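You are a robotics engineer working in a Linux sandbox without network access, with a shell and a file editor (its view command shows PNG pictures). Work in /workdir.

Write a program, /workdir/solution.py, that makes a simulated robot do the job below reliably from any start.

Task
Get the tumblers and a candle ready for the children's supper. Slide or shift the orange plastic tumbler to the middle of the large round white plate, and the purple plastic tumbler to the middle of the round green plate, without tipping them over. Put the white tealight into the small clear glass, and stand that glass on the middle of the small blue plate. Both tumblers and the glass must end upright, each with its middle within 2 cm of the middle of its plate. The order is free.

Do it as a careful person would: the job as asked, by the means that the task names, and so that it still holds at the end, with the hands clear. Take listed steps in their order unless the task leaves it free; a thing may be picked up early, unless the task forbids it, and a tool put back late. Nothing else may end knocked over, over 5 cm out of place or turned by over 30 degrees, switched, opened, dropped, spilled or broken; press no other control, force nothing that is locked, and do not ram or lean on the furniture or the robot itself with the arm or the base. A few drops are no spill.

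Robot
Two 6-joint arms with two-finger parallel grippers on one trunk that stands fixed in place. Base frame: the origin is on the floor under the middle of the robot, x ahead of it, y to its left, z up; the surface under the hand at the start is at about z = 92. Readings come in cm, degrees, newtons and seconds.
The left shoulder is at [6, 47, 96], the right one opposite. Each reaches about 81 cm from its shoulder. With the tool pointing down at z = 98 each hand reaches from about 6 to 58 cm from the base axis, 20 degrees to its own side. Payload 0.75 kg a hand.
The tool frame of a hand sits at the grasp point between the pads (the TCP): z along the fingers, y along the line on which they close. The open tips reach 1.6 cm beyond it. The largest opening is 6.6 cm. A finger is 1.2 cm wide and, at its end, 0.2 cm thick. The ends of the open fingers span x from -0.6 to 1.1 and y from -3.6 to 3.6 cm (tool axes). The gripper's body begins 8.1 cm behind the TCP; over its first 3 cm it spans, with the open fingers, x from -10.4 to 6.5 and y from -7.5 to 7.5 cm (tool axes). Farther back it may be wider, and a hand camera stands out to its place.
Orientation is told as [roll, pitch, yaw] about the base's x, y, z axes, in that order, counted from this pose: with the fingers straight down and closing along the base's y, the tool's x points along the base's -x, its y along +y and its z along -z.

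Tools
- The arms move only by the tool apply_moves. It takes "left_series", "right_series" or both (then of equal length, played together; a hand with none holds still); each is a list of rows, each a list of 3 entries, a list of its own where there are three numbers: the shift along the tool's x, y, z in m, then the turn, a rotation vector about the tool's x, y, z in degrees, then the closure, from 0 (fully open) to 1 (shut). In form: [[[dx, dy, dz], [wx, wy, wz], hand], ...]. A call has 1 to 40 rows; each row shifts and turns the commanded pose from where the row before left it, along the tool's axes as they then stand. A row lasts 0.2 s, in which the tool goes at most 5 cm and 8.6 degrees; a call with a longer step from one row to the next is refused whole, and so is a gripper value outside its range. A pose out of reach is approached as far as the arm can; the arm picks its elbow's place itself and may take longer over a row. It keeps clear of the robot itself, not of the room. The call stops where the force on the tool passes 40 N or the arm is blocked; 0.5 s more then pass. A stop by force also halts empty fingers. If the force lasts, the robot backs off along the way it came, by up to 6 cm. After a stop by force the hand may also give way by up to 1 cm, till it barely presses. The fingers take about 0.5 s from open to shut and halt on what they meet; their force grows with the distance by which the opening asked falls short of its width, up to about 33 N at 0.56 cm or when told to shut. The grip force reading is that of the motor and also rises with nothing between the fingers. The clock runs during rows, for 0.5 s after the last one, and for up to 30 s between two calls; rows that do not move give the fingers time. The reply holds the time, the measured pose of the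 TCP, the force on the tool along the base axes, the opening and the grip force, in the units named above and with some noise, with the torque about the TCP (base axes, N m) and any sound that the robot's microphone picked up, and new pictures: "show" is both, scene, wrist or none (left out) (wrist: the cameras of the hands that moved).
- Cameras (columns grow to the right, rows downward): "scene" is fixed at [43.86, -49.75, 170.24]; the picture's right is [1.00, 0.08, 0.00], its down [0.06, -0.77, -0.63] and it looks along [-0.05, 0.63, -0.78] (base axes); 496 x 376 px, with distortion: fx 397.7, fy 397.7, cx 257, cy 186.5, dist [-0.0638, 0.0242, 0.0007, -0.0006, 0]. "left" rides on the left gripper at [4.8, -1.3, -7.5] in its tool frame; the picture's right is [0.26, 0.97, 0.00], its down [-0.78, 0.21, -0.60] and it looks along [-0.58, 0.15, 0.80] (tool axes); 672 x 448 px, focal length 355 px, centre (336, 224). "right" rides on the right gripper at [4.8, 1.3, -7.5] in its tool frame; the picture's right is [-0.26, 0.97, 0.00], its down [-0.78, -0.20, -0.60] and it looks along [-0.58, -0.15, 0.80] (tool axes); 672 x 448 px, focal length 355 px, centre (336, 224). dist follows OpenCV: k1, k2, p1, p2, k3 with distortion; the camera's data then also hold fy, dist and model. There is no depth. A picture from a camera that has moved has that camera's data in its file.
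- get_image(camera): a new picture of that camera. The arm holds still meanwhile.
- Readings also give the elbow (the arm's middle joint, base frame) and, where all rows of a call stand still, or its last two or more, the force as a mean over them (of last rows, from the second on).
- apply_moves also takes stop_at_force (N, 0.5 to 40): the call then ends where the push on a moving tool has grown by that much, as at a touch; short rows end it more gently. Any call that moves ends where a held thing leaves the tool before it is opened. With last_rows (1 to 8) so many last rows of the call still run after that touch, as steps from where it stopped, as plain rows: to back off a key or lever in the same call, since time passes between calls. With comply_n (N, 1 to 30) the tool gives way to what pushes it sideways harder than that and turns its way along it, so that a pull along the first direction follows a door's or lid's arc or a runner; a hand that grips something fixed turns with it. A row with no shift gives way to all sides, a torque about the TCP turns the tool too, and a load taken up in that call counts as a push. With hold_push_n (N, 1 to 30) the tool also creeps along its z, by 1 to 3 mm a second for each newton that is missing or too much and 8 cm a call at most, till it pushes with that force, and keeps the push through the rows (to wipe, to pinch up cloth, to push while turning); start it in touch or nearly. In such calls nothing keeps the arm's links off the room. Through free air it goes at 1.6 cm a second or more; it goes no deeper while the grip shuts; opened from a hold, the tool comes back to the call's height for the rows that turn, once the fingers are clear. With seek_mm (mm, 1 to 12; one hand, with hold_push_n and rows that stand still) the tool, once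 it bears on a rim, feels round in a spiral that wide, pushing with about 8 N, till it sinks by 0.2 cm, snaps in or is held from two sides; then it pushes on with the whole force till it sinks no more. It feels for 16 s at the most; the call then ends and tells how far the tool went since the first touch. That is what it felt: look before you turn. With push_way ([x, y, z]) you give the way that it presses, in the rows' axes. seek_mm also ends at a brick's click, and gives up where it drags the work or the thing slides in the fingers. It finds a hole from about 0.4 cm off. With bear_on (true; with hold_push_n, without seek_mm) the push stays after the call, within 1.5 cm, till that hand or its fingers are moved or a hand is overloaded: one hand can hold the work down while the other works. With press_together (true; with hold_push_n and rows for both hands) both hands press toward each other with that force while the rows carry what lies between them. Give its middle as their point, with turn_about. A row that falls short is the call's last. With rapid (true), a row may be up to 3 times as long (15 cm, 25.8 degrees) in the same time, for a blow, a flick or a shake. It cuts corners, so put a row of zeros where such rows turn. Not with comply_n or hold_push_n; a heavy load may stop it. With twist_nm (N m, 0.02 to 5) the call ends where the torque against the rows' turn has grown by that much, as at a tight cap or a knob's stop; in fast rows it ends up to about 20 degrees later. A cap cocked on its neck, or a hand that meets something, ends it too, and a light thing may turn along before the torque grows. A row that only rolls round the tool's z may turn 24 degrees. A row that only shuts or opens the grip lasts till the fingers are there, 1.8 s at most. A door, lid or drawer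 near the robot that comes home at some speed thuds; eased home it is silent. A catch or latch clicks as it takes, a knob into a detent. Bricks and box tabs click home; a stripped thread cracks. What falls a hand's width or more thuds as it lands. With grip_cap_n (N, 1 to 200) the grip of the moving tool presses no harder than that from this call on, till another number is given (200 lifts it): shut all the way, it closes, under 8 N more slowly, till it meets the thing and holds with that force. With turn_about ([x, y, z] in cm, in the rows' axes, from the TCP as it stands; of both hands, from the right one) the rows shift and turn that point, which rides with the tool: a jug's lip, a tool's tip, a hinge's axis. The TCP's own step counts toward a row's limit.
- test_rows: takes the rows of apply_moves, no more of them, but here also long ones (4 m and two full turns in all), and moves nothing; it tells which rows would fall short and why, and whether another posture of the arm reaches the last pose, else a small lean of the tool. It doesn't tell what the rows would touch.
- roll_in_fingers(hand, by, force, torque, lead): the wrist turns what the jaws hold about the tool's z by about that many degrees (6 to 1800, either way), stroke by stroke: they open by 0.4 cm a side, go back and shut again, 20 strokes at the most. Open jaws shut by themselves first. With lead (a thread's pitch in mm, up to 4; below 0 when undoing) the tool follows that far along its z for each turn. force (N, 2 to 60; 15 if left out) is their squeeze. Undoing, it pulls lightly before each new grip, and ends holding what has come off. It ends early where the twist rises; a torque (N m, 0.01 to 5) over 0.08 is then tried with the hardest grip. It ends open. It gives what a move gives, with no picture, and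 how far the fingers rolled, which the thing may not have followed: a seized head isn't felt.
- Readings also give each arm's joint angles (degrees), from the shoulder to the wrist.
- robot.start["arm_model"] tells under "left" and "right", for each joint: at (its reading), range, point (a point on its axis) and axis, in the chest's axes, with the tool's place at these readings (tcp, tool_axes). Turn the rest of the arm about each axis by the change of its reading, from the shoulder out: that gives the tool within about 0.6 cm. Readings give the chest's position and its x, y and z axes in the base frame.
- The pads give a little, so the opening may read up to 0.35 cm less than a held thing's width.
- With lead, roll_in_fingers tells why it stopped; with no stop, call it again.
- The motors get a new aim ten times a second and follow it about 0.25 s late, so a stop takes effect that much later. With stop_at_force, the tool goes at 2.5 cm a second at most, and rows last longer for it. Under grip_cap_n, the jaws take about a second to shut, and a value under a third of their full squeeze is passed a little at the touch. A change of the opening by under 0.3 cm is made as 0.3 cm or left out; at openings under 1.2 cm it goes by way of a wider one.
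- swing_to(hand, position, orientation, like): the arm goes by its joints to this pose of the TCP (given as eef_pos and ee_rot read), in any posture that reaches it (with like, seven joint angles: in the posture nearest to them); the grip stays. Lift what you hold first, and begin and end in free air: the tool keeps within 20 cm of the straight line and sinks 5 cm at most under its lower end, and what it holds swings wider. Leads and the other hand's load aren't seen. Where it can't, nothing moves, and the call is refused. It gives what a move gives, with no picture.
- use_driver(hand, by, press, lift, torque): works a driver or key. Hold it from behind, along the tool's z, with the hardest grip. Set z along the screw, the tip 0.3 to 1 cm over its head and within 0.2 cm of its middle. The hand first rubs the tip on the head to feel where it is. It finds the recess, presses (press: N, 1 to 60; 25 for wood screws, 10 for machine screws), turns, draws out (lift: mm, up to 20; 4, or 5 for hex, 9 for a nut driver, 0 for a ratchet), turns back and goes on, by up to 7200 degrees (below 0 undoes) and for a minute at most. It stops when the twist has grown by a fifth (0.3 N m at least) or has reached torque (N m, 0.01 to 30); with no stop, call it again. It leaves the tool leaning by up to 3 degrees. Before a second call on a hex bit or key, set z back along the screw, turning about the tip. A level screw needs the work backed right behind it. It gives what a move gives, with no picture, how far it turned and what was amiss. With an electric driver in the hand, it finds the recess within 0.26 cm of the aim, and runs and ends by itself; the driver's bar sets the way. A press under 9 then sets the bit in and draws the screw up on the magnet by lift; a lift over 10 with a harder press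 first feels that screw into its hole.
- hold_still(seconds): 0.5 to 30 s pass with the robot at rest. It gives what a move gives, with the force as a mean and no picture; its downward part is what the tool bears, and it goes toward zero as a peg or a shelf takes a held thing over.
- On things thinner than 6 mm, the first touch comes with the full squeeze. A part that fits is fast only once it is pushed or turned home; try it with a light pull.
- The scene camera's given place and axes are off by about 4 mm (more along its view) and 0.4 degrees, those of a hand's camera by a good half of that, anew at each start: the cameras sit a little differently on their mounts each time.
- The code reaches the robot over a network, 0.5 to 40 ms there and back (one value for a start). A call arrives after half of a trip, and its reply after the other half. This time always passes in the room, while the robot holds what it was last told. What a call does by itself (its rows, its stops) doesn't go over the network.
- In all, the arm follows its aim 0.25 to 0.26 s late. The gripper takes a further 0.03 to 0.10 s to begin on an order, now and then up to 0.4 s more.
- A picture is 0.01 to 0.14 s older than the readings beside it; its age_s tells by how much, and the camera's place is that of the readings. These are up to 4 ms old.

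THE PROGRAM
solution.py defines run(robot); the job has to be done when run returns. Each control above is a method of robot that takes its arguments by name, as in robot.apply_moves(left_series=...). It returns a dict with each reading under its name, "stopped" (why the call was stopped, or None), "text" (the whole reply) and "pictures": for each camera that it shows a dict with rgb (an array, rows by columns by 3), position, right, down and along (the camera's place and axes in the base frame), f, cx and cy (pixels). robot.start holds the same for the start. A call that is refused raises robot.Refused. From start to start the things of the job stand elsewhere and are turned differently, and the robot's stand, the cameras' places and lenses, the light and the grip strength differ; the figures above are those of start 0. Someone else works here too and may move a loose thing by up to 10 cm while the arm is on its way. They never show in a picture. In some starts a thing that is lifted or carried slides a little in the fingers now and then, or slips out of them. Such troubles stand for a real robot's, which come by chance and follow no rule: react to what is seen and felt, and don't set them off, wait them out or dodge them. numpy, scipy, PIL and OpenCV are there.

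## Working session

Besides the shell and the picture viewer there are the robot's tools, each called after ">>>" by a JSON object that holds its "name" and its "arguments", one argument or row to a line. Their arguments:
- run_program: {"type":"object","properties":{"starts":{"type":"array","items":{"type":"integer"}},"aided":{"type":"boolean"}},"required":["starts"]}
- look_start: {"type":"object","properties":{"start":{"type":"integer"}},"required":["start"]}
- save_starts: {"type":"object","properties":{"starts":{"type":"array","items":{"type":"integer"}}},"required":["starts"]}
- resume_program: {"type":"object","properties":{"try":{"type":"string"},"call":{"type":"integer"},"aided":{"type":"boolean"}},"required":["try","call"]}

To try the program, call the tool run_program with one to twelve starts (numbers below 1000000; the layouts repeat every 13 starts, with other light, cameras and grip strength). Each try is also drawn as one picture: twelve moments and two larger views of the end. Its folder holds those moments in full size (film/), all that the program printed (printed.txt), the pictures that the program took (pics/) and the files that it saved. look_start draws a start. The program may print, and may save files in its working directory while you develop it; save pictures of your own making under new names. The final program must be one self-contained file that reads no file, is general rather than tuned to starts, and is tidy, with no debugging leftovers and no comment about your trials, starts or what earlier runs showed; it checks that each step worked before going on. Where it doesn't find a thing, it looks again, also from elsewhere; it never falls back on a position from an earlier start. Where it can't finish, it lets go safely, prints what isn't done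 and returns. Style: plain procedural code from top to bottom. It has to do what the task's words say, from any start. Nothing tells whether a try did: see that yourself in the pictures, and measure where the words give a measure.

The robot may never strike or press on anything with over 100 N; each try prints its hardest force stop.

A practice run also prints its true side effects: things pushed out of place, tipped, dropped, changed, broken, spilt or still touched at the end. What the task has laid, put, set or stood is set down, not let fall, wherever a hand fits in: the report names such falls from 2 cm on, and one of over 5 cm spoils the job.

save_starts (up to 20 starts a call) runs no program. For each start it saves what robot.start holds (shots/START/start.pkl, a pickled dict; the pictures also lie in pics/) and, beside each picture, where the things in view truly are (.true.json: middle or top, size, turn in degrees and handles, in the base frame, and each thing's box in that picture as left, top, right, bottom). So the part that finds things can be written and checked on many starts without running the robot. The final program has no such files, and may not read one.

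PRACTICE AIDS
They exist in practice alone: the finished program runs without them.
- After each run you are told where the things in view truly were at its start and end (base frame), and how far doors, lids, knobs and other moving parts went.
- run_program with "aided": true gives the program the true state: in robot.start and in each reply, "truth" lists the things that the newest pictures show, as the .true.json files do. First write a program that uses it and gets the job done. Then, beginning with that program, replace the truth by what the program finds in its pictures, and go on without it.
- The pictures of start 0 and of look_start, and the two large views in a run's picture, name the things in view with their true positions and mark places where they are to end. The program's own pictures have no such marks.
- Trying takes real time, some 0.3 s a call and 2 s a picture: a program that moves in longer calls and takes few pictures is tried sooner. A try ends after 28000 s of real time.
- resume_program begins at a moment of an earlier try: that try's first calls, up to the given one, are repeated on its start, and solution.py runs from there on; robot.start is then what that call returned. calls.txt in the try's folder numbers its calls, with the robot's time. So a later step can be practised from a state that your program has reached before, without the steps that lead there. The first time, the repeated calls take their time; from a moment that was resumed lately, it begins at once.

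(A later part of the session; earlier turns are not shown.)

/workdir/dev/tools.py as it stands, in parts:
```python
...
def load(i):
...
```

```bash
cd /workdir && cut -c1-230 runs/007_start3/dbg.txt
```

```text
[0]   obs scene gr(0.89,0.89)[0.4,-0.7,0.0] bl(1.00,1.00)[0.5,-0.5,0.0] or(0.94,0.94)[0.4,-0.5,0.5] sp(0.75,0.75)[64.5,12.1,92.0] te(0.94,0.94)[0.3,-0.8,-0.0] 
[0]   obs left  [0.0, 0.0, 0.0, 0.0, 0.0, 0.0, 0.0, 0.0, 0.0]
[0]   obs right gr(0.89,1.00)[0.2,-0.6,-0.0] bl(0.67,1.00)[0.2,-0.4,-0.0] pu(1.00,1.00)[0.2,-0.6,0.5] gl(0.78,1.00)[0.2,-0.5,0.0] te(0.58,1.00)[0.1,-0.6,0.0] [-0.1, 0.0, 0.0, 0.0, 2.2, -1.0, 0.6, -0.4, 0.2]
[3] travel ['right'] True t 7.7
[4] text ['taken']
[4]   obs scene gr(0.89,0.89)[0.2,-0.6,-0.0] bl(1.00,1.00)[0.3,-0.5,-0.0] or(0.94,0.94)[0.3,-0.3,0.5] pu(0.81,0.81)[0.2,-0.6,0.5] sp(0.64,0.64)[64.3,12.2,92.0] te(0.92,0.92)[0.1,-0.6,0.0] 
[5] travel ['left'] True t 13.9
[6]   obs left wh(0.56,1.00)[0.1,-0.0,0.0] or(0.89,0.97)[0.4,-0.1,0.5] gl(0.36,0.76)[0.5,-0.3,0.0] [-0.5, 0.1, 0.0, 2.8, -2.3, 8.7, -0.4, -1.2, 0.4]
[6] look_at [] {'glass', 'white', 'orange'} t 14.6
[6] PLAN orange ('left', array([ 43.1 ,   9.72,  94.77, -30.  ,  40.  ]), array([-49.,  23.,  94.,  24.,  30., 132.]))
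[7] travel ['left'] True t 18.8
[8]   obs left wh(0.67,0.92)[0.6,-0.0,-0.0] or(0.92,0.92)[0.7,-0.1,0.5] pu(0.42,0.88)[0.8,-0.4,0.5] gl(0.28,0.71)[0.8,-0.3,0.0] te(1.00,1.00)[0.6,-0.3,0.0] [-0.8, 0.3, 0.0, 4.3, -3.8, 8.0, -1.0, -0.8, 0.5]
[9]   glide True [ 39.7  11.8  99.8 -30.   40. ] off [-0.04  0.08  0.52  0.22  0.5 ] lead [ 0.2  0.  -0.8 -0.3  0.3  0.3] op 6.6 0.0
[10]   obs left wh(0.31,1.00)[0.7,-0.0,-0.1] or(0.61,1.00)[0.7,-0.1,0.5] [-0.8, 0.5, -0.1, 4.2, -3.7, 7.8, -1.0, -0.7, 0.5]
[11]   glide True [ 41.7  10.7  97.1 -30.   40. ] off [-0.06  0.07 -0.09 -0.12  0.05] lead [ 0.   0.1 -1.3  0.2  0.2 -0.3] op 6.6 0.2
[12]   obs left or(0.53,1.00)[0.7,-0.1,0.6] [-0.9, 0.6, -0.2, 4.2, -3.6, 7.8, -0.9, -0.6, 0.5]
[13]   glide True [ 43.3   9.7  94.8 -30.   40. ] off [-0.07 -0.13 -0.03  0.21 -0.51] lead [ 0.2 -0.1 -0.7  0.5 -0.6 -0.3] op 6.6 0.1
[13] come_to ['left', 'orange'] True t 27.4
[16]   glide True [ 43.4   9.6  95.9 -29.8  40. ] off [ 0.09 -0.22  0.16 -0.67  0.44] lead [ 0.2 -2.3 -1.  -0.1 -0.1 -0.1] op 5.71 9.5
[18]   obs left  [-0.9, 0.6, -0.2, 4.2, -3.6, 7.8, -0.9, -0.6, 0.5]
[18]   load [ 0.89 -0.06  2.31] -> [0.88 0.   2.34] False op 5.71 9.8
[19] text ['taken']
[19]   obs scene wh(0.61,0.61)[0.7,0.1,-0.1] gr(0.89,0.91)[0.8,-0.3,-0.0] bl(1.00,1.00)[0.8,-0.1,-0.0] or(0.64,0.64)[0.7,-0.1,1.6] pu(0.86,0.86)[0.8,-0.4,0.5] sp(0.64,0.64)[0.8,-0.1,0.0] te(0.94,0.94)[0.7,-0.4,0.0] 
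[19] carry ['left', 'orange'] (array([0.88, 0.  , 2.34]), True) t 33.5
[20]   glide True [ 43.5  14.3  95.5 -29.6  40. ] off [ 0.02  0.07  0.12 -0.22  0.57] lead [ 0.2 -0.7  0.  -0.1 -0.1  0. ] op 5.71 9.1
[21] lower ['left', 'orange'] None t 37.0
[23]   glide True [ 39.8  16.4  99.9 -29.4  40.5] off [ 0.02 -0.08 -0.22  0.12 -0.73] lead [-0.1 -2.   0.3 -0.1 -0.   0.4] op 6.6 0.2
[24]   obs left wh(0.47,1.00)[0.8,0.1,-0.1] or(0.58,1.00)[0.7,-0.0,0.5] [-0.8, 0.6, -0.2, 4.3, -3.9, 7.8, -1.0, -0.6, 0.5]
[24] let_go ['left', 'orange'] None t 40.8
[24] finish ['orange'] True t 40.8
[24] PLAN purple ('right', array([ 43.37, -25.81,  94.8 ,  50.  ,  40.  ]), array([ 22.,   7., 115.,  40.,  26., 122.]))
[25] travel ['left'] True t 45.8
[26] travel ['right'] True t 49.5
[27]   obs right gr(0.64,0.96)[0.9,-0.4,-0.1] pu(0.94,0.94)[0.8,-0.3,0.6] te(1.00,1.00)[0.7,-0.3,0.0] [-0.1, 0.0, -0.1, 0.5, 2.0, -1.1, 1.3, -0.4, 0.3]
[28]   glide True [ 40.6 -28.9  99.8  50.   40. ] off [ 0.1  -0.03  0.12 -0.11  0.35] lead [ 0.1  0.   0.2  0.4 -0.2 -0.1] op 6.6 0.1
[29]   obs right gr(0.44,1.00)[0.9,-0.4,-0.1] pu(0.47,0.85)[0.8,-0.3,0.6] te(0.61,1.00)[0.7,-0.3,0.0] [-0.2, 0.1, -0.3, 0.5, 2.1, -1.1, 1.3, -0.4, 0.2]
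[31]   glide True [ 42.1 -27.2  97.1  50.   40. ] off [-0.02  0.07 -0.11  0.48 -0.01] lead [-0.1  0.1 -1.2 -0.5  0.3  0.7] op 6.6 0.0
[32]   obs right pu(0.53,1.00)[0.8,-0.3,0.6] [-0.2, 0.2, -0.3, 0.5, 2.1, -1.1, 1.3, -0.4, 0.2]
[33]   glide True [ 43.3 -25.7  94.8  50.   40. ] off [ 0.01 -0.08 -0.04  0.   -0.14] lead [ 0.3 -0.1 -0.8 -0.7 -0.6  0.8] op 6.6 0.2
[33] come_to ['right', 'purple'] True t 58.5
[36]   glide True [ 43.5 -25.7  95.8  49.5  39.9] off [ 0.02  0.13  0.1   0.23 -0.19] lead [-0.2 -1.6 -1.  -0.   0.1 -0. ] op 5.64 8.5
[38]   obs right  [-0.2, 0.2, -0.3, 0.5, 2.1, -1.1, 1.3, -0.4, 0.2]
[38]   load [ 0.91 -0.2   2.24] -> [ 0.82 -0.2   2.23] False op 5.64 9.3
[39] text ['taken']
[39]   obs scene wh(0.89,0.89)[0.7,0.1,-0.1] gr(0.81,0.91)[0.9,-0.3,-0.1] bl(1.00,1.00)[0.8,-0.1,-0.0] or(1.00,1.00)[0.7,0.0,0.5] pu(0.83,0.83)[0.7,-0.1,1.9] sp(0.64,0.64)[0.8,-0.1,0.0] te(0.92,0.92)[0.7,-0.3,0.0] 
[39] carry ['right', 'purple'] (array([ 0.82, -0.2 ,  2.23]), True) t 64.4
[40]   glide True [ 43.5 -29.1  95.3  49.8  39.9] off [-0.08 -0.12  0.04 -0.1   0.02] lead [-0.2  0.  -0.1  0.5  0.  -0.1] op 5.64 9.7
[41] lower ['right', 'purple'] None t 67.9
[43]   glide True [ 41.  -32.4  99.7  49.8  40.5] off [-0.01  0.22 -0.33  0.19 -0.3 ] lead [-0.2 -1.4 -0.1 -0.6  0.4  0.7] op 6.6 0.2
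[44]   obs right gr(0.47,1.00)[0.8,-0.3,-0.1] pu(0.47,0.89)[0.8,-0.2,0.5] [-0.2, 0.2, -0.3, 0.6, 2.1, -1.2, 1.3, -0.4, 0.2]
[44] let_go ['right', 'purple'] None t 72.5
[44] finish ['purple'] True t 72.5
[44] PLAN tealight ('right', array([  30.54,  -13.18,   92.93, -130.  ,   -8.  ]), array([56., 20., 90., -2., 60.,  8.]))
[45] travel ['right'] True t 82.7
[47]   obs right wh(0.44,1.00)[0.7,0.1,-0.1] gr(0.31,1.00)[0.8,-0.3,-0.1] or(0.50,1.00)[0.7,0.0,0.6] sp(0.81,0.81)[0.7,-0.0,0.1] te(0.50,1.00)[0.7,-0.2,0.1] [-0.3, 0.2, -0.4, 0.6, 2.5, -1.1, 1.2, -0.3, 0.3]
[48]   glide True [  30.6  -13.1   96.6 -130.    -8. ] off [-0.   -0.15 -0.05  0.14 -0.27] lead [ 0.2  0.1 -0.2 -0.1 -0.2  0.3] op 5.4 0.0
[49]   obs right wh(0.50,1.00)[0.7,0.1,-0.1] or(0.33,1.00)[0.7,0.0,0.6] sp(0.50,1.00)[0.7,-0.0,0.1] te(1.00,1.00)[0.7,-0.2,0.1] [-0.3, 0.2, -0.2, 0.7, 2.4, -1.2, 1.2, -0.4, 0.3]
[50]   glide True [  30.6  -13.1   94.6 -130.    -8. ] off [-0.09 -0.05  0.1   0.09 -0.11] lead [ 0.2 -0.1 -0.1 -0.3 -0.3  0.6] op 5.4 0.0
[51]   obs right wh(0.31,1.00)[0.7,0.1,-0.1] te(1.00,1.00)[0.7,-0.2,0.0] [-0.3, 0.2, -0.2, 0.7, 2.4, -1.1, 1.2, -0.4, 0.4]
[52]   glide True [  30.6  -13.1   92.9 -130.    -8. ] off [ 0.01 -0.02  0.09  0.05 -0.05] lead [ 0.1  0.  -0.  -0.2 -0.3  0.5] op 5.4 0.1
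[52] come_to ['right', 'tealight'] True t 93.2
[54]   glide True [  30.5  -13.2  102.9 -130.2   -7.8] off [ 0.03  0.05 -0.26  0.03  0.45] lead [-0.1 -1.9 -1.2  0.3  0.4 -0.1] op 3.66 11.1
[56]   obs right bl(0.44,1.00)[0.8,-0.2,-0.1] sp(0.81,0.81)[0.6,-0.1,0.1] gl(0.61,0.96)[0.8,-0.3,0.0] te(0.75,0.96)[0.9,-0.1,10.2] [-0.2, 0.3, -0.1, 0.4, 1.9, -1.2, 1.2, -0.4, 0.4]
[56]   load [0.05 0.01 0.72] -> [ 0.16 -0.1   0.79] True op 3.66 11.8
[56] carry ['right', 'tealight'] (array([ 0.16, -0.1 ,  0.79]), True) t 102.6
[58]   glide True [  46.1  -12.7  101.5 -129.6   -7.8] off [ 0.08  0.1   0.07 -0.11  0.01] lead [-0.  -2.6  0.1  0.   0.3 -0. ] op 3.66 11.6
[59] lower ['right', 'tealight'] None t 107.3
[62]   glide True [  46.   -12.8  103.3 -129.4   -7.7] off [ 0.04 -0.01  0.64  0.11 -0.67] lead [-0.1 -0.6 -0.8  0.3  0.2  0.2] op 3.17 0.1
[63]   obs right bl(0.42,1.00)[0.8,-0.2,-0.1] sp(0.75,0.77)[0.6,-0.0,0.1] gl(0.97,1.00)[0.8,-0.3,0.0] te(0.69,0.76)[0.8,-0.2,0.9] [-0.1, 0.3, -0.0, 0.3, 1.9, -1.2, 1.2, -0.4, 0.4]
[63] let_go ['right', 'tealight'] None t 112.0
[63] finish ['tealight'] True t 112.0
[63] PLAN glass ('right', array([ 46.98, -12.4 ,  97.5 ,  20.  ,  50.  ]), array([  51.,   21.,   96.,  -56.,   26., -106.]))
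[64] travel ['right'] True t 119.8
[66]   obs right wh(0.42,1.00)[0.6,0.1,-0.1] gr(0.28,1.00)[0.7,-0.3,-0.1] bl(0.31,1.00)[0.8,-0.2,-0.1] or(0.47,1.00)[0.6,0.0,0.6] sp(0.36,1.00)[0.6,-0.0,0.1] gl(1.00,1.00)[0.7,-0.2,0.1] te(0.86,0.86)[0.7,-0.3,1.0] [-0.1, -0.1, 0.2
[67]   glide True [ 42.3 -14.1 101.7  20.   50. ] off [-0.11 -0.14  0.15 -0.45 -0.  ] lead [ 0.  -0.2 -0.9  0.  -0.  -0.3] op 6.55 0.1
[68]   obs right wh(0.33,1.00)[0.6,0.1,-0.1] gr(0.28,0.91)[0.7,-0.3,-0.1] gl(0.94,1.00)[0.7,-0.2,0.1] te(0.83,0.83)[0.6,-0.3,1.1] [-0.2, -0.1, 0.2, 0.5, 1.5, -0.5, 1.4, -0.5, 0.2]
[69]   glide True [ 44.9 -13.1  99.4  20.   50. ] off [-0.04 -0.01 -0.11  0.21 -0.14] lead [ 0.  -0.2 -1.1 -0.3 -0.1  0.2] op 6.55 0.1
[70]   obs right gl(0.97,0.97)[0.8,-0.2,0.1] te(0.72,0.72)[0.5,-0.3,1.2] [-0.1, -0.0, 0.2, 0.5, 1.4, -0.5, 1.5, -0.5, 0.1]
[71]   glide True [ 47.  -12.3  97.5  20.   50. ] off [-0.1   0.05  0.02  0.15 -0.14] lead [ 0.1 -0.1 -1.1 -0.7 -0.   0.7] op 6.55 0.1
[71] come_to ['right', 'glass'] True t 129.7
[73] STOPPED apply_moves stopped in row 5 (right hand): the held thing left the tool; the commanded pose is now the measured one
[73] text ['stopped in row 5 (right hand): the held thing left the tool; the commanded pose is now the measured one']
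[73]   glide False [ 47.  -12.2 101.2  20.1  50.3] off [-0.02 -0.1  -0.43 -0.19 -0.69] lead [0. 0. 0. 0. 0. 0.] op 0.24 0.1
[73] carry ['right', 'glass'] (array([0.84, 0.05, 5.64]), False) t 134.3
[75]   glide True [ 42.4 -14.1 105.   19.8  49.5] off [ 0.07  0.08 -0.2  -0.04  0.  ] lead [-0.1 -1.1  0.6  0.7  0.  -0.6] op 6.58 0.0
[76]   obs right wh(0.33,1.00)[0.6,0.1,-0.2] gr(0.36,1.00)[0.6,-0.2,-0.1] or(0.42,0.94)[0.5,0.0,0.5] gl(0.97,0.97)[0.7,-0.1,0.0] te(0.83,0.83)[0.4,-0.2,1.0] [-0.2, -0.1, 0.2, 0.6, 1.5, -0.6, 1.3, -0.4, 0.1]
[76] let_go ['right', 'glass'] None t 138.3
[76] PLAN glass ('right', array([ 47.81, -12.44,  97.46,  20.  ,  50.  ]), array([  50.,   22.,   94.,  -55.,   27., -109.]))
[77] travel ['right'] True t 141.6
[78]   obs right wh(0.36,1.00)[0.6,0.1,-0.2] bl(0.36,1.00)[0.6,-0.1,-0.1] or(0.47,1.00)[0.5,0.0,0.5] sp(0.42,1.00)[0.5,-0.0,0.1] gl(0.97,0.97)[0.7,-0.1,-0.0] te(0.86,0.86)[0.4,-0.2,1.1] [-0.2, -0.1, 0.2, 0.6, 1.5, -0.5, 1.4, -0.4,
[79]   glide True [ 43.1 -14.1 101.6  20.   50. ] off [ 0.01 -0.28  0.17 -0.15  0.15] lead [ 0.1  1.  -0.8  0.3  0.7 -0.4] op 6.58 0.0
[80]   obs right wh(0.31,1.00)[0.6,0.1,-0.2] gr(0.28,1.00)[0.6,-0.2,-0.2] gl(0.94,0.94)[0.7,-0.1,0.0] te(0.83,0.83)[0.4,-0.2,1.2] [-0.1, -0.1, 0.1, 0.6, 1.5, -0.6, 1.4, -0.4, 0.1]
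[82]   glide True [ 45.7 -13.2  99.3  20.   50. ] off [ 0.03 -0.   -0.16  0.09 -0.21] lead [-0.2 -1.1  0.5 -0.  -0.4  0.1] op 6.58 0.1
[83]   obs right gl(0.92,0.92)[0.7,-0.1,-0.0] te(0.78,0.78)[0.3,-0.3,1.3] [-0.1, -0.0, 0.1, 0.7, 1.5, -0.5, 1.4, -0.4, 0.0]
[85]   glide True [ 47.8 -12.4  97.4  20.   50. ] off [ 0.05  0.03  0.    0.23 -0.14] lead [-0.2  0.6 -0.4 -0.5  0.1  0.5] op 6.58 0.1
[85] come_to ['right', 'glass'] True t 152.3
[88]   glide True [ 47.9 -12.4 101.1  20.   50. ] off [-0.02 -0.01  0.08 -0.09 -0.05] lead [ 0.3 -1.5 -0.9 -0.1  0.3 -0.2] op 5.59 18.7
[90]   obs right bl(0.64,0.96)[0.7,-0.1,-0.1] sp(0.28,1.00)[0.6,-0.0,0.1] gl(0.67,0.83)[0.6,-0.0,4.1] te(1.00,1.00)[0.8,0.1,4.8] [0.0, -0.2, 0.1, 0.7, 1.8, -0.9, 1.4, -0.4, 0.0]
[90]   load [0.84 0.01 5.5 ] -> [0.76 0.05 5.57] True op 5.61 19.1
[90] carry ['right', 'glass'] (array([0.76, 0.05, 5.57]), True) t 162.5
[91] STOPPED apply_moves stopped in row 5 (right hand): the force on the tool passed its limit at 40 N (the readings are from after the stop); the commanded pose is now the measured one
[91] text ['stops so far: 1, the hardest at 40 N', 'stopped in row 5 (right hand): the force on the tool passed its limit at 40 N (the readings are from after the stop); the commanded pose is now the measured one']
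[91]   glide False [67.3 -6.7 98.7 20.6 50. ] off [-0.06  0.11 -0.21 -0.09 -1.08] lead [0. 0. 0. 0. 0. 0.] op 5.59 19.1
[91] lower ['right', 'glass'] None t 164.6
[92] text ['stops so far: 1, the hardest at 40 N']
[93] text ['stops so far: 1, the hardest at 40 N']
[93]   glide True [ 62.6  -8.4 102.9  20.3  49.1] off [ 0.07  0.18 -0.99  0.23 -0.74] lead [-0.  -1.5  0.6  0.1 -0.3  0. ] op 6.6 0.0
[94] text ['stops so far: 1, the hardest at 40 N']
[94]   obs right bl(0.53,0.79)[0.7,-0.1,-0.1] sp(0.47,1.00)[0.6,-0.0,0.1] gl(0.81,1.00)[0.7,-0.0,0.5] te(0.81,0.81)[0.6,-0.2,1.6] [-0.1, -0.1, 0.1, 1.0, 1.8, -1.0, 1.4, -0.4, 0.0]
[94] let_go ['right', 'glass'] None t 168.3
[94] finish ['glass'] True t 168.3
[95] text ['stops so far: 1, the hardest at 40 N']
[95] travel ['right'] True t 174.2
[96] text ['taken']
[96]   obs scene wh(0.89,0.89)[0.6,0.1,-0.2] gr(0.89,1.00)[0.6,-0.2,-0.2] bl(0.97,0.97)[0.7,-0.1,-0.1] or(1.00,1.00)[0.6,0.0,0.5] pu(0.97,0.97)[0.6,-0.0,0.5] sp(0.69,0.69)[0.6,-0.0,0.1] te(0.81,0.81)[0.7,-0.1,1.5] 
```

```bash
cd /workdir/dev && cat > calls.py <<'EOF'
import sys,glob,pickle,numpy as np
np.set_printoptions(suppress=True,precision=2,linewidth=220)
run=sorted(glob.glob('/workdir/runs/'+sys.argv[1]+'*'))[0]
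L=pickle.load(open(run+'/log.pkl','rb'))
a,b=int(sys.argv[2]),int(sys.argv[3])
for e in L:
    if e[0]=='call' and a<=e[1]<=b and e[2]!='get_image':
        k,r=e[3],e[4]
        h='left' if 'left_series' in k or k.get('hand')=='left' else 'right'
        print(e[1],e[2],h,len(k.get(h+'_series',[])),'t',r['time'],'pos',r[h+'_eef_pos'],'F',r[h+'_force'],'q',r[h+'_joint angles'],'op',r[h+'_opening'],r[h+'_gripper_force'],(r['stopped'] or '')[:60])
EOF
python3 calls.py 007_start3 70 94; cat ../runs/007_start3/printed.txt
```

```text
70 apply_moves right 1 t 127.6 pos [42.0, -12.49, 100.2] F [-9.6, -10.4, -0.2] q [52.8, 5.2, 0.0, 109.5, -53.0, 29.4, -108.8] op 6.55 0.1 
71 apply_moves right 5 t 129.7 pos [43.91, -11.7, 98.48] F [-10.2, -10.5, 0.4] q [51.3, 9.7, 0.0, 106.9, -55.0, 27.5, -107.5] op 6.55 0.1 
72 apply_moves right 4 t 131.4 pos [44.06, -11.67, 98.57] F [-5.7, -10.4, -0.5] q [51.3, 9.8, 0.0, 106.7, -55.8, 27.5, -106.8] op 5.65 18.8 
73 apply_moves right 5 t 134.3 pos [44.14, -11.8, 101.82] F [-3.7, -5.5, -3.8] q [51.3, 7.6, 0.0, 102.8, -47.1, 32.1, -117.0] op 0.24 0.1 stopped in row 5 (right hand): the held thing left the tool;
74 apply_moves right 2 t 135.7 pos [44.13, -11.83, 101.82] F [-3.9, -5.6, -3.1] q [51.3, 7.6, 0.0, 102.8, -47.0, 32.2, -117.0] op 6.58 0.1 
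75 apply_moves right 7 t 137.6 pos [39.56, -13.46, 105.79] F [9.2, 12.1, 0.3] q [55.7, -1.9, 0.0, 106.7, -44.3, 39.1, -118.6] op 6.58 0.0 
76 apply_moves right 1 t 138.3 pos [39.43, -13.43, 105.77] F [10.1, 13.2, 0.0] q [55.7, -2.0, 0.0, 106.8, -43.6, 39.1, -118.6] op 6.58 0.0 
77 apply_moves right 4 t 141.6 pos [39.89, -14.3, 107.14] F [7.3, 13.3, 3.4] q [54.2, -5.3, 0.0, 110.9, -50.2, 32.9, -112.5] op 6.58 0.2 
78 apply_moves right 1 t 142.4 pos [39.9, -14.31, 107.19] F [7.7, 13.7, 3.6] q [54.1, -5.4, 0.0, 111.0, -50.3, 32.5, -112.3] op 6.58 0.1 
79 apply_moves right 5 t 144.8 pos [40.43, -13.83, 102.79] F [-5.9, -9.7, -2.5] q [53.8, -0.2, 0.0, 111.1, -49.6, 32.7, -112.6] op 6.58 0.0 
80 apply_moves right 1 t 145.6 pos [40.44, -13.84, 102.68] F [-5.5, -9.0, -3.2] q [53.8, 0.0, 0.0, 111.0, -49.6, 32.8, -112.6] op 6.58 0.2 
81 apply_moves right 5 t 147.5 pos [42.74, -12.43, 100.29] F [-10.0, -10.9, -0.6] q [52.1, 6.1, 0.0, 108.2, -52.4, 29.5, -110.4] op 6.58 0.1 
82 apply_moves right 2 t 148.4 pos [42.94, -12.73, 100.15] F [8.1, 12.9, -0.8] q [51.7, 6.1, 0.0, 108.3, -52.2, 29.3, -110.8] op 6.58 0.1 
83 apply_moves right 1 t 149.2 pos [42.96, -12.78, 100.13] F [8.2, 13.0, -0.7] q [51.6, 6.1, 0.0, 108.3, -52.1, 29.3, -111.0] op 6.58 0.0 
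84 apply_moves right 6 t 151.3 pos [44.84, -11.96, 98.73] F [-10.7, -11.0, -0.4] q [50.0, 10.1, 0.0, 106.0, -54.5, 26.6, -108.6] op 6.58 0.0 
85 apply_moves right 2 t 152.3 pos [45.0, -11.93, 98.49] F [-10.9, -11.9, -2.8] q [50.0, 10.7, 0.0, 105.5, -54.0, 27.0, -109.9] op 6.58 0.1 
86 apply_moves right 4 t 154.0 pos [45.06, -11.93, 98.47] F [-4.1, -3.1, 2.3] q [50.0, 10.7, 0.0, 105.5, -54.3, 27.0, -109.3] op 5.59 19.0 
87 apply_moves right 5 t 155.6 pos [45.16, -12.11, 101.07] F [-0.8, -1.4, -10.9] q [49.7, 8.8, 0.0, 102.3, -45.9, 30.8, -118.7] op 5.59 19.6 
88 apply_moves right 2 t 156.5 pos [45.11, -11.96, 102.35] F [2.8, 4.6, -6.2] q [49.9, 7.9, 0.0, 101.7, -45.5, 31.1, -119.1] op 5.59 18.7 
89 apply_moves right 24 t 161.8 pos [64.59, -6.26, 102.6] F [-28.1, -22.8, -10.2] q [38.7, 49.2, 0.0, 33.3, -18.6, 48.9, -155.6] op 5.61 18.8 
90 apply_moves right 1 t 162.5 pos [64.62, -6.26, 102.61] F [-28.4, -23.4, -10.5] q [38.7, 49.2, 0.0, 33.1, -18.6, 49.0, -155.6] op 5.61 19.1 
91 apply_moves right 5 t 164.6 pos [64.79, -6.48, 99.56] F [-26.6, -22.9, -7.6] q [38.4, 49.2, 0.0, 38.7, -20.0, 44.7, -154.0] op 5.59 19.1 stopped in row 5 (right hand): the force on the tool passed 
92 apply_moves right 2 t 165.7 pos [64.85, -6.52, 99.63] F [-2.6, -4.7, 0.2] q [38.4, 49.2, 0.0, 38.5, -20.3, 44.8, -153.8] op 6.6 0.0 
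93 apply_moves right 7 t 167.6 pos [60.27, -7.98, 102.94] F [23.2, 19.5, 5.6] q [40.0, 35.3, 0.0, 57.1, -22.4, 41.4, -149.9] op 6.6 0.0 
94 apply_moves right 1 t 168.3 pos [60.23, -7.99, 102.91] F [21.9, 19.1, 4.3] q [40.1, 35.3, 0.0, 57.2, -22.4, 41.4, -149.9] op 6.6 0.1 
real 536 pics 29 67 moves 440 plans ['ora', 'pur', 'tea', 'gla', 'gla'] stops 2
```

```bash
cd /workdir && cut -c1-200 runs/007_start2/dbg.txt | head -40; echo ......; cut -c1-200 runs/007_start0/dbg.txt | grep -v "glide True" | head -90
```

```text
[0]   obs scene wh(0.89,0.89)[1.0,-0.2,-0.0] gr(0.78,0.78)[1.3,-0.7,-0.0] bl(1.00,1.00)[1.4,-0.3,-0.0] or(0.97,0.97)[1.2,-0.5,0.5] pu(0.97,0.97)[1.5,-1.0,0.5] sp(0.83,0.83)[1.2,-0.3,-0.0] te(0.86,0.86
[0]   obs left wh(0.81,1.00)[0.8,-0.1,-0.0] bl(0.67,1.00)[1.0,-0.1,-0.0] or(0.92,0.92)[0.9,-0.1,0.5] sp(0.83,0.83)[1.0,-0.0,0.0] gl(1.00,1.00)[1.1,-0.2,0.0] te(0.69,1.00)[0.9,-0.4,0.0] [0.2, 0.0, -0.0
[0]   obs right gr(0.75,0.96)[0.7,-0.4,-0.0] bl(1.00,1.00)[0.8,-0.2,-0.0] pu(1.00,1.00)[0.8,-0.5,0.5] te(0.58,1.00)[0.6,-0.5,0.0] [-0.2, 0.1, 0.0, -1.5, 1.9, 1.5, 0.7, -0.1, 0.3]
[2] PLAN orange ('left', array([ 43.32,  16.72,  94.8 , -30.  ,  40.  ]), array([-44.,  14., 105.,  25.,  23., 146.]))
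[3] travel ['right'] True t 9.5
[4] travel ['left'] True t 17.7
[5]   obs left wh(0.75,1.00)[0.5,-0.2,-0.1] or(0.94,1.00)[0.4,-0.2,0.5] gl(0.50,1.00)[0.6,-0.4,0.1] te(0.39,1.00)[0.5,-0.4,0.0] [0.8, -0.2, -0.3, -1.7, 1.0, 2.3, 0.3, -0.3, -0.1]
[5] come_to ['left', 'orange'] False t 18.4
[5] PLAN orange ('left', array([ 43.45,  19.8 ,  94.81, -20.  ,  40.  ]), array([-44.,  12., 108.,  35.,  26., 129.]))
[6] travel ['left'] True t 22.0
[7]   obs left wh(0.67,1.00)[0.5,-0.2,-0.1] or(1.00,1.00)[0.4,-0.3,0.5] gl(0.72,0.79)[0.6,-0.4,0.1] [0.9, -0.3, -0.2, -1.8, 0.8, 2.4, 0.3, -0.4, -0.1]
[8]   glide True [ 39.5  21.2  99.8 -20.   40. ] off [-0.15 -0.02 -0.19 -0.36 -0.2 ] lead [ 0.1  0.1 -0.5  0.3 -0.2 -0.5] op 6.6 0.1
[9]   obs left wh(0.44,1.00)[0.5,-0.2,-0.1] or(0.50,1.00)[0.4,-0.3,0.6] [1.0, -0.4, -0.0, -1.8, 0.7, 2.4, 0.3, -0.4, -0.1]
[13]   glide True [ 41.6  20.4  97.1 -20.   40. ] off [ 0.03 -0.16  0.23 -0.16  0.01] lead [-0.4 -0.3 -0.8  0.6  0.4 -0.5] op 6.6 0.0
[14]   obs left or(0.53,1.00)[0.4,-0.3,0.6] [1.0, -0.3, -0.1, -1.9, 0.7, 2.4, 0.3, -0.3, -0.1]
[15]   glide True [ 41.6  20.4  97.1 -20.   40. ] off [ 0.01 -0.01  0.1  -0.17  0.17] lead [-0.3 -0.2  0.1  0.6 -0.2 -0.8] op 6.6 0.0
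[16]   obs left or(0.50,1.00)[0.4,-0.3,0.6] [1.0, -0.3, -0.1, -1.9, 0.8, 2.4, 0.3, -0.3, -0.1]
[17]   glide True [ 43.4  19.8  94.8 -20.   40. ] off [ 0.02 -0.01  0.12 -0.13  0.46] lead [-0.1  0.  -1.2 -0.1  0.3 -0.2] op 6.6 0.1
[17] come_to ['left', 'orange'] True t 35.7
[20]   glide True [ 43.8  19.8  96.2 -19.7  40.8] off [-0.02 -0.17 -0.05 -0.29 -0.23] lead [ 0.  -1.9 -0.8  0.6 -0.4 -0.5] op 5.78 8.6
[22]   obs left  [1.0, -0.3, -0.1, -1.9, 0.8, 2.4, 0.3, -0.3, -0.1]
[22]   load [1.1  0.16 2.61] -> [1.03 0.16 2.68] False op 5.78 8.6
[23] text ['taken']
[23]   obs scene wh(0.61,0.67)[0.4,-0.3,-0.1] gr(0.86,0.94)[0.3,-0.6,-0.0] bl(1.00,1.00)[0.5,-0.4,-0.0] or(0.58,0.58)[0.4,-0.4,1.5] pu(0.97,0.97)[0.4,-0.6,0.5] sp(0.89,0.89)[0.5,-0.3,0.0] te(0.89,0.89
[23] carry ['left', 'orange'] (array([1.03, 0.16, 2.68]), True) t 41.4
[23]   glide True [ 43.4  21.3  95.7 -19.9  40.8] off [0.13 0.08 0.42 0.   0.09] lead [-0.1 -2.   0.1 -0.1 -0.3  0.1] op 5.78 8.6
[24] lower ['left', 'orange'] None t 44.1
[26]   glide True [ 39.4  23.  100.  -19.9  41.2] off [-0.18 -0.18 -0.09 -0.38 -0.21] lead [-0.2 -1.4 -0.3 -0.   0.4 -0.2] op 6.56 0.1
[27]   obs left wh(0.50,1.00)[0.4,-0.2,-0.1] or(0.53,1.00)[0.2,-0.3,0.5] [1.0, -0.3, -0.1, -2.0, 0.6, 2.4, 0.1, -0.3, -0.1]
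[27] let_go ['left', 'orange'] None t 48.3
[27] finish ['orange'] True t 48.3
[27] PLAN purple ('right', array([ 42.88, -18.89,  94.81,  50.  ,  40.  ]), array([ 33.,  12., 108.,  30.,  22., 138.]))
[28] travel ['left'] True t 52.8
[29] travel ['right'] True t 56.1
[30]   obs right gr(0.67,0.96)[0.3,-0.6,-0.1] pu(0.97,0.97)[0.3,-0.5,0.5] te(1.00,1.00)[0.2,-0.5,0.0] [-0.1, 0.2, 0.1, -1.1, 1.8, 2.4, 0.5, -0.3, 0.4]
[31]   glide True [ 40.1 -22.   99.8  50.   40. ] off [-0.06  0.21  0.19  0.11  0.43] lead [-0.2  0.4 -0.   0.6 -0.1 -0.8] op 6.6 0.0
[32]   obs right gr(0.42,0.94)[0.3,-0.6,-0.1] pu(0.44,0.80)[0.3,-0.5,0.5] te(0.28,1.00)[0.2,-0.5,0.0] [-0.2, 0.3, -0.3, -1.2, 2.3, 2.6, 0.6, -0.3, 0.3]
[34]   glide True [ 41.6 -20.3  97.1  50.   40. ] off [ 0.02 -0.03 -0.17 -0.32 -0.26] lead [ 0.1 -1.6  0.1 -0.2 -0.4  0.1] op 6.6 0.1
[35]   obs right pu(0.47,1.00)[0.3,-0.5,0.6] [-0.3, 0.4, -0.5, -1.2, 2.4, 2.6, 0.6, -0.3, 0.2]
[39]   glide True [ 41.6 -20.3  97.1  50.   40. ] off [-0.12  0.08 -0.16  0.5  -0.37] lead [ 0.3 -0.3  0.   0.2 -0.1  0.1] op 6.6 0.0
......
[0]   obs scene wh(1.00,1.00)[-0.5,1.2,0.0] gr(0.89,0.89)[-0.4,0.8,-0.0] bl(1.00,1.00)[-0.4,1.0,-0.0] or(0.94,0.94)[-0.5,1.4,0.5] pu(0.94,0.94)[-0.4,0.8,0.5] sp(0.83,0.83)[-0.3,1.5,-0.0] gl(0.86,0.86)
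[0]   obs left wh(0.86,1.00)[-0.6,0.5,-0.0] bl(0.50,1.00)[-0.5,0.4,-0.0] or(0.89,0.89)[-0.6,0.6,0.5] sp(0.83,0.83)[-0.5,0.6,0.0] [0.3, -0.2, -0.0, -2.5, 1.6, -3.6, 0.2, 1.3, 0.1]
[0]   obs right gr(0.72,0.87)[-0.3,0.3,-0.0] bl(0.78,1.00)[-0.2,0.4,-0.0] pu(0.97,0.97)[-0.2,0.3,0.5] gl(0.72,1.00)[-0.3,0.5,0.0] te!(0.36,1.00)[-0.4,0.6,-0.0] [0.2, -0.2, -0.1, 2.3, -2.5, -0.5, -0.9,
[2] PLAN orange ('left', array([ 44.34,  22.78,  94.79, -20.  ,  40.  ]), array([-40.,  12., 108.,  34.,  23., 139.]))
[3] travel ['right'] True t 9.7
[4] travel ['left'] True t 17.4
[5]   obs left wh(0.69,1.00)[-0.1,0.7,-0.1] or(0.89,1.00)[-0.2,0.7,0.5] te(0.53,1.00)[-0.2,0.6,0.0] [0.5, -0.3, -0.0, -2.3, 1.8, -3.1, 0.4, 1.1, -0.1]
[5] come_to ['left', 'orange'] False t 18.2
[5] PLAN orange ('left', array([ 44.06,  26.04,  94.81, -10.  ,  40.  ]), array([-40.,   9., 111.,  42.,  28., 124.]))
[6] travel ['left'] True t 21.6
[7]   obs left wh(0.64,1.00)[-0.2,0.8,-0.1] bl(0.28,0.91)[-0.1,0.6,-0.0] or(0.97,0.97)[-0.3,0.7,0.5] te(0.28,1.00)[-0.3,0.6,0.0] [0.4, -0.4, -0.0, -2.2, 1.8, -3.4, 0.4, 1.3, -0.1]
[9]   obs left wh(0.39,1.00)[-0.2,0.8,-0.1] or(0.50,1.00)[-0.3,0.8,0.5] te(1.00,1.00)[-0.3,0.6,0.1] [0.4, -0.5, -0.0, -2.1, 1.8, -3.4, 0.4, 1.3, -0.1]
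[12]   obs left wh(0.28,1.00)[-0.2,0.8,-0.1] or(0.47,1.00)[-0.3,0.7,0.6] te(0.47,1.00)[-0.3,0.6,0.1] [0.3, -0.5, -0.0, -2.3, 2.2, -3.5, 0.5, 1.2, -0.1]
[13] come_to ['left', 'orange'] True t 31.6
[17]   obs left  [0.3, -0.5, -0.0, -2.3, 2.2, -3.5, 0.5, 1.2, -0.1]
[17]   load [ 1.   -0.08  2.47] -> [ 0.96 -0.1   2.41] False op 5.76 7.6
[18] text ['taken']
[18]   obs scene wh(0.78,0.85)[-0.2,0.8,-0.1] gr(0.89,0.94)[-0.2,0.4,-0.0] bl(1.00,1.00)[-0.1,0.6,-0.1] or(0.83,0.83)[-0.3,0.7,1.6] pu(0.97,0.97)[-0.1,0.4,0.5] sp(0.89,0.89)[-0.1,0.8,0.0] gl(0.81,0.81
[18] carry ['left', 'orange'] (array([ 0.96, -0.1 ,  2.41]), True) t 36.3
[20] lower ['left', 'orange'] None t 39.6
[23]   obs left wh(0.44,1.00)[-0.2,0.8,-0.1] or(0.56,1.00)[-0.4,0.8,0.5] te(0.78,1.00)[-0.3,0.6,0.1] [0.3, -0.5, -0.0, -2.3, 2.1, -3.5, 0.5, 1.2, -0.2]
[23] let_go ['left', 'orange'] None t 43.4
[23] finish ['orange'] True t 43.4
[23] PLAN purple ('right', array([ 44.31, -12.7 ,  94.79,  50.  ,  40.  ]), array([ 38.,  22.,  95.,  16.,  28., 155.]))
[24] travel ['left'] True t 48.0
[25] travel ['right'] True t 51.3
[26]   obs right gr(0.64,0.96)[-0.1,0.4,-0.1] pu(0.94,0.94)[-0.1,0.4,0.5] gl(0.69,0.96)[-0.2,0.6,0.1] te(0.86,0.94)[-0.2,0.6,0.1] [-0.1, 0.3, 0.0, 2.5, -3.2, -0.5, -0.9, -0.4, 0.5]
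[28]   obs right gr(0.47,1.00)[-0.1,0.4,-0.1] pu(0.56,0.95)[-0.1,0.4,0.5] [-0.3, 0.2, -0.4, 2.7, -2.6, -0.6, -0.8, -0.3, 0.2]
[30]   obs right pu(0.53,1.00)[-0.1,0.4,0.5] [-0.4, 0.3, -0.5, 2.8, -2.5, -0.7, -0.9, -0.3, 0.2]
[31] come_to ['right', 'purple'] True t 59.5
[36]   obs right pu(0.47,1.00)[-0.1,0.4,1.5] [-0.4, 0.3, -0.5, 2.8, -2.5, -0.7, -0.9, -0.3, 0.2]
[36]   load [1.   0.   2.42] -> [0.91 0.03 2.35] True op 5.7 8.0
[37] text ['taken']
[37]   obs scene wh(0.92,1.00)[-0.2,0.8,-0.1] gr(0.78,0.78)[-0.1,0.4,-0.1] bl(1.00,1.00)[-0.0,0.7,-0.1] or(0.97,0.97)[-0.3,0.8,0.5] pu(0.69,0.69)[-0.2,0.4,1.4] sp(0.86,0.86)[-0.1,0.9,0.0] gl(0.83,0.83
[37] carry ['right', 'purple'] (array([0.91, 0.03, 2.35]), True) t 65.6
[39] lower ['right', 'purple'] None t 69.3
[42]   obs right gr(0.53,1.00)[-0.1,0.4,-0.1] pu(0.58,1.00)[-0.1,0.4,0.5] [-0.4, 0.2, -0.5, 2.8, -2.7, -0.8, -1.0, -0.3, 0.2]
[42] let_go ['right', 'purple'] None t 73.1
[42] finish ['purple'] True t 73.1
[42] PLAN tealight ('left', array([ 41.16,  10.21,  92.98, 130.  , -22.  ]), array([-48.,  30.,  78.,   1.,  48.,   7.]))
[43] travel ['right'] True t 78.7
[44] travel ['left'] True t 82.8
[46]   obs left gr(0.44,0.94)[-0.1,0.4,-0.1] bl(0.64,0.96)[-0.0,0.7,-0.1] [0.4, -0.5, -0.1, -2.5, 1.7, -3.4, 0.5, 1.2, -0.1]
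[46] lose ['tealight'] None t 85.0
[46] come_to ['left', 'tealight'] False t 85.0
[47] travel ['left'] True t 89.8
[48] text ['taken']
[48]   obs scene wh(0.92,1.00)[-0.2,0.8,-0.1] gr(1.00,1.00)[-0.1,0.4,-0.1] bl(1.00,1.00)[-0.0,0.7,-0.1] or(0.97,0.97)[-0.3,0.8,0.5] pu(0.75,0.75)[-0.2,0.4,0.5] sp(0.92,0.92)[-0.1,0.9,0.0] gl(0.86,0.86
[48] PLAN tealight ('left', array([ 41.18,  10.3 ,  92.98, 130.  , -22.  ]), array([-48.,  30.,  79.,   1.,  48.,   7.]))
[49] travel ['left'] True t 96.2
[50]   obs left gr(0.39,1.00)[-0.1,0.4,-0.1] bl(0.69,0.96)[-0.0,0.7,-0.1] [0.4, -0.5, -0.1, -2.6, 1.8, -3.3, 0.5, 1.2, -0.1]
[50] lose ['tealight'] None t 96.9
[50] come_to ['left', 'tealight'] False t 96.9
[51] travel ['left'] True t 101.8
[52] text ['taken']
[52]   obs scene wh(0.92,1.00)[-0.2,0.8,-0.2] gr(1.00,1.00)[-0.1,0.4,-0.1] bl(1.00,1.00)[-0.0,0.6,-0.1] or(1.00,1.00)[-0.3,0.8,0.5] pu(0.89,0.89)[-0.2,0.4,0.5] sp(0.89,0.89)[-0.1,0.8,0.0] gl(0.89,0.89
[52] PLAN tealight ('left', array([ 41.18,  10.28,  92.97, 130.  , -22.  ]), array([-48.,  30.,  79.,   1.,  48.,   7.]))
[53] travel ['left'] True t 108.2
[54]   obs left gr(0.44,1.00)[-0.1,0.4,-0.1] bl(0.69,0.96)[-0.0,0.6,-0.1] [0.4, -0.5, -0.1, -2.5, 1.8, -3.4, 0.5, 1.2, -0.1]
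[54] lose ['tealight'] None t 108.9
[54] come_to ['left', 'tealight'] False t 108.9
[55] travel ['left'] True t 113.7
[56] text ['taken']
[56]   obs scene wh(0.92,1.00)[-0.2,0.8,-0.2] gr(1.00,1.00)[-0.1,0.4,-0.1] bl(1.00,1.00)[-0.0,0.6,-0.1] or(0.97,0.97)[-0.3,0.8,0.5] pu(0.75,0.75)[-0.2,0.4,0.5] sp(0.92,0.92)[-0.1,0.8,0.0] gl(0.86,0.86
[56] PLAN tealight ('left', array([ 41.17,  10.28,  92.97, 130.  , -22.  ]), array([-48.,  30.,  79.,   1.,  48.,   7.]))
[57] travel ['left'] True t 119.5
[58]   obs left gr(0.36,0.93)[-0.1,0.4,-0.1] bl(0.72,0.96)[-0.0,0.6,-0.1] [0.4, -0.5, -0.1, -2.5, 1.7, -3.5, 0.5, 1.2, -0.1]
[58] lose ['tealight'] None t 120.2
[58] come_to ['left', 'tealight'] False t 120.2
[59] travel ['left'] True t 124.7
[60] text ['taken']
[60]   obs scene wh(0.92,1.00)[-0.2,0.8,-0.2] gr(1.00,1.00)[-0.1,0.4,-0.1] bl(1.00,1.00)[-0.0,0.6,-0.1] or(0.97,0.97)[-0.3,0.8,0.5] pu(0.89,0.89)[-0.2,0.4,0.5] sp(0.92,0.92)[-0.1,0.8,0.0] gl(0.86,0.86
[60] PLAN tealight ('left', array([ 41.15,  10.28,  92.96, 130.  , -22.  ]), array([-48.,  30.,  79.,   1.,  48.,   7.]))
[61] travel ['left'] True t 130.6
[62]   obs left gr(0.36,1.00)[-0.1,0.3,-0.1] bl(0.69,0.96)[-0.0,0.6,-0.1] [0.4, -0.4, -0.1, -2.5, 1.6, -3.5, 0.5, 1.2, -0.1]
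[62] lose ['tealight'] None t 131.3
[62] come_to ['left', 'tealight'] False t 131.3
[63] travel ['left'] True t 136.0
[64] text ['taken']
[64]   obs scene wh(0.92,1.00)[-0.2,0.8,-0.2] gr(1.00,1.00)[-0.1,0.3,-0.1] bl(1.00,1.00)[-0.0,0.6,-0.1] or(1.00,1.00)[-0.3,0.8,0.5] pu(0.89,0.89)[-0.2,0.4,0.5] sp(0.89,0.89)[-0.1,0.8,0.0] gl(0.86,0.86
[64] PLAN tealight ('left', array([ 41.16,  10.27,  92.96, 130.  , -22.  ]), array([-47.,  30.,  79.,   1.,  48.,   7.]))
[65] travel ['left'] True t 142.7
[66]   obs left gr(0.31,1.00)[-0.1,0.3,-0.1] bl(0.67,0.96)[-0.0,0.6,-0.1] [0.4, -0.4, -0.1, -2.5, 1.7, -3.5, 0.5, 1.2, -0.1]
[66] lose ['tealight'] None t 143.4
[66] come_to ['left', 'tealight'] False t 143.4
[66] finish ['tealight'] False t 143.4
[66] PLAN glass ('left', array([ 42.36,  -2.13,  97.55, -40.  ,  50.  ]), array([-60.,  35.,  75.,  38.,  25., 138.]))
[67] travel ['left'] True t 151.5
[69]   obs left gr(0.56,0.95)[-0.1,0.4,-0.1] pu(0.64,1.00)[-0.2,0.4,0.5] gl(0.92,0.92)[-0.2,0.6,0.1] [0.6, -0.4, -0.2, -2.5, 1.8, -3.5, 0.5, 1.0, -0.3]
[71]   obs left gr(0.50,0.90)[-0.1,0.4,-0.1] pu(0.44,1.00)[-0.2,0.4,0.5] gl(0.81,0.97)[-0.2,0.5,0.1] [0.6, -0.4, -0.3, -2.4, 1.9, -3.4, 0.5, 1.0, -0.3]
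```

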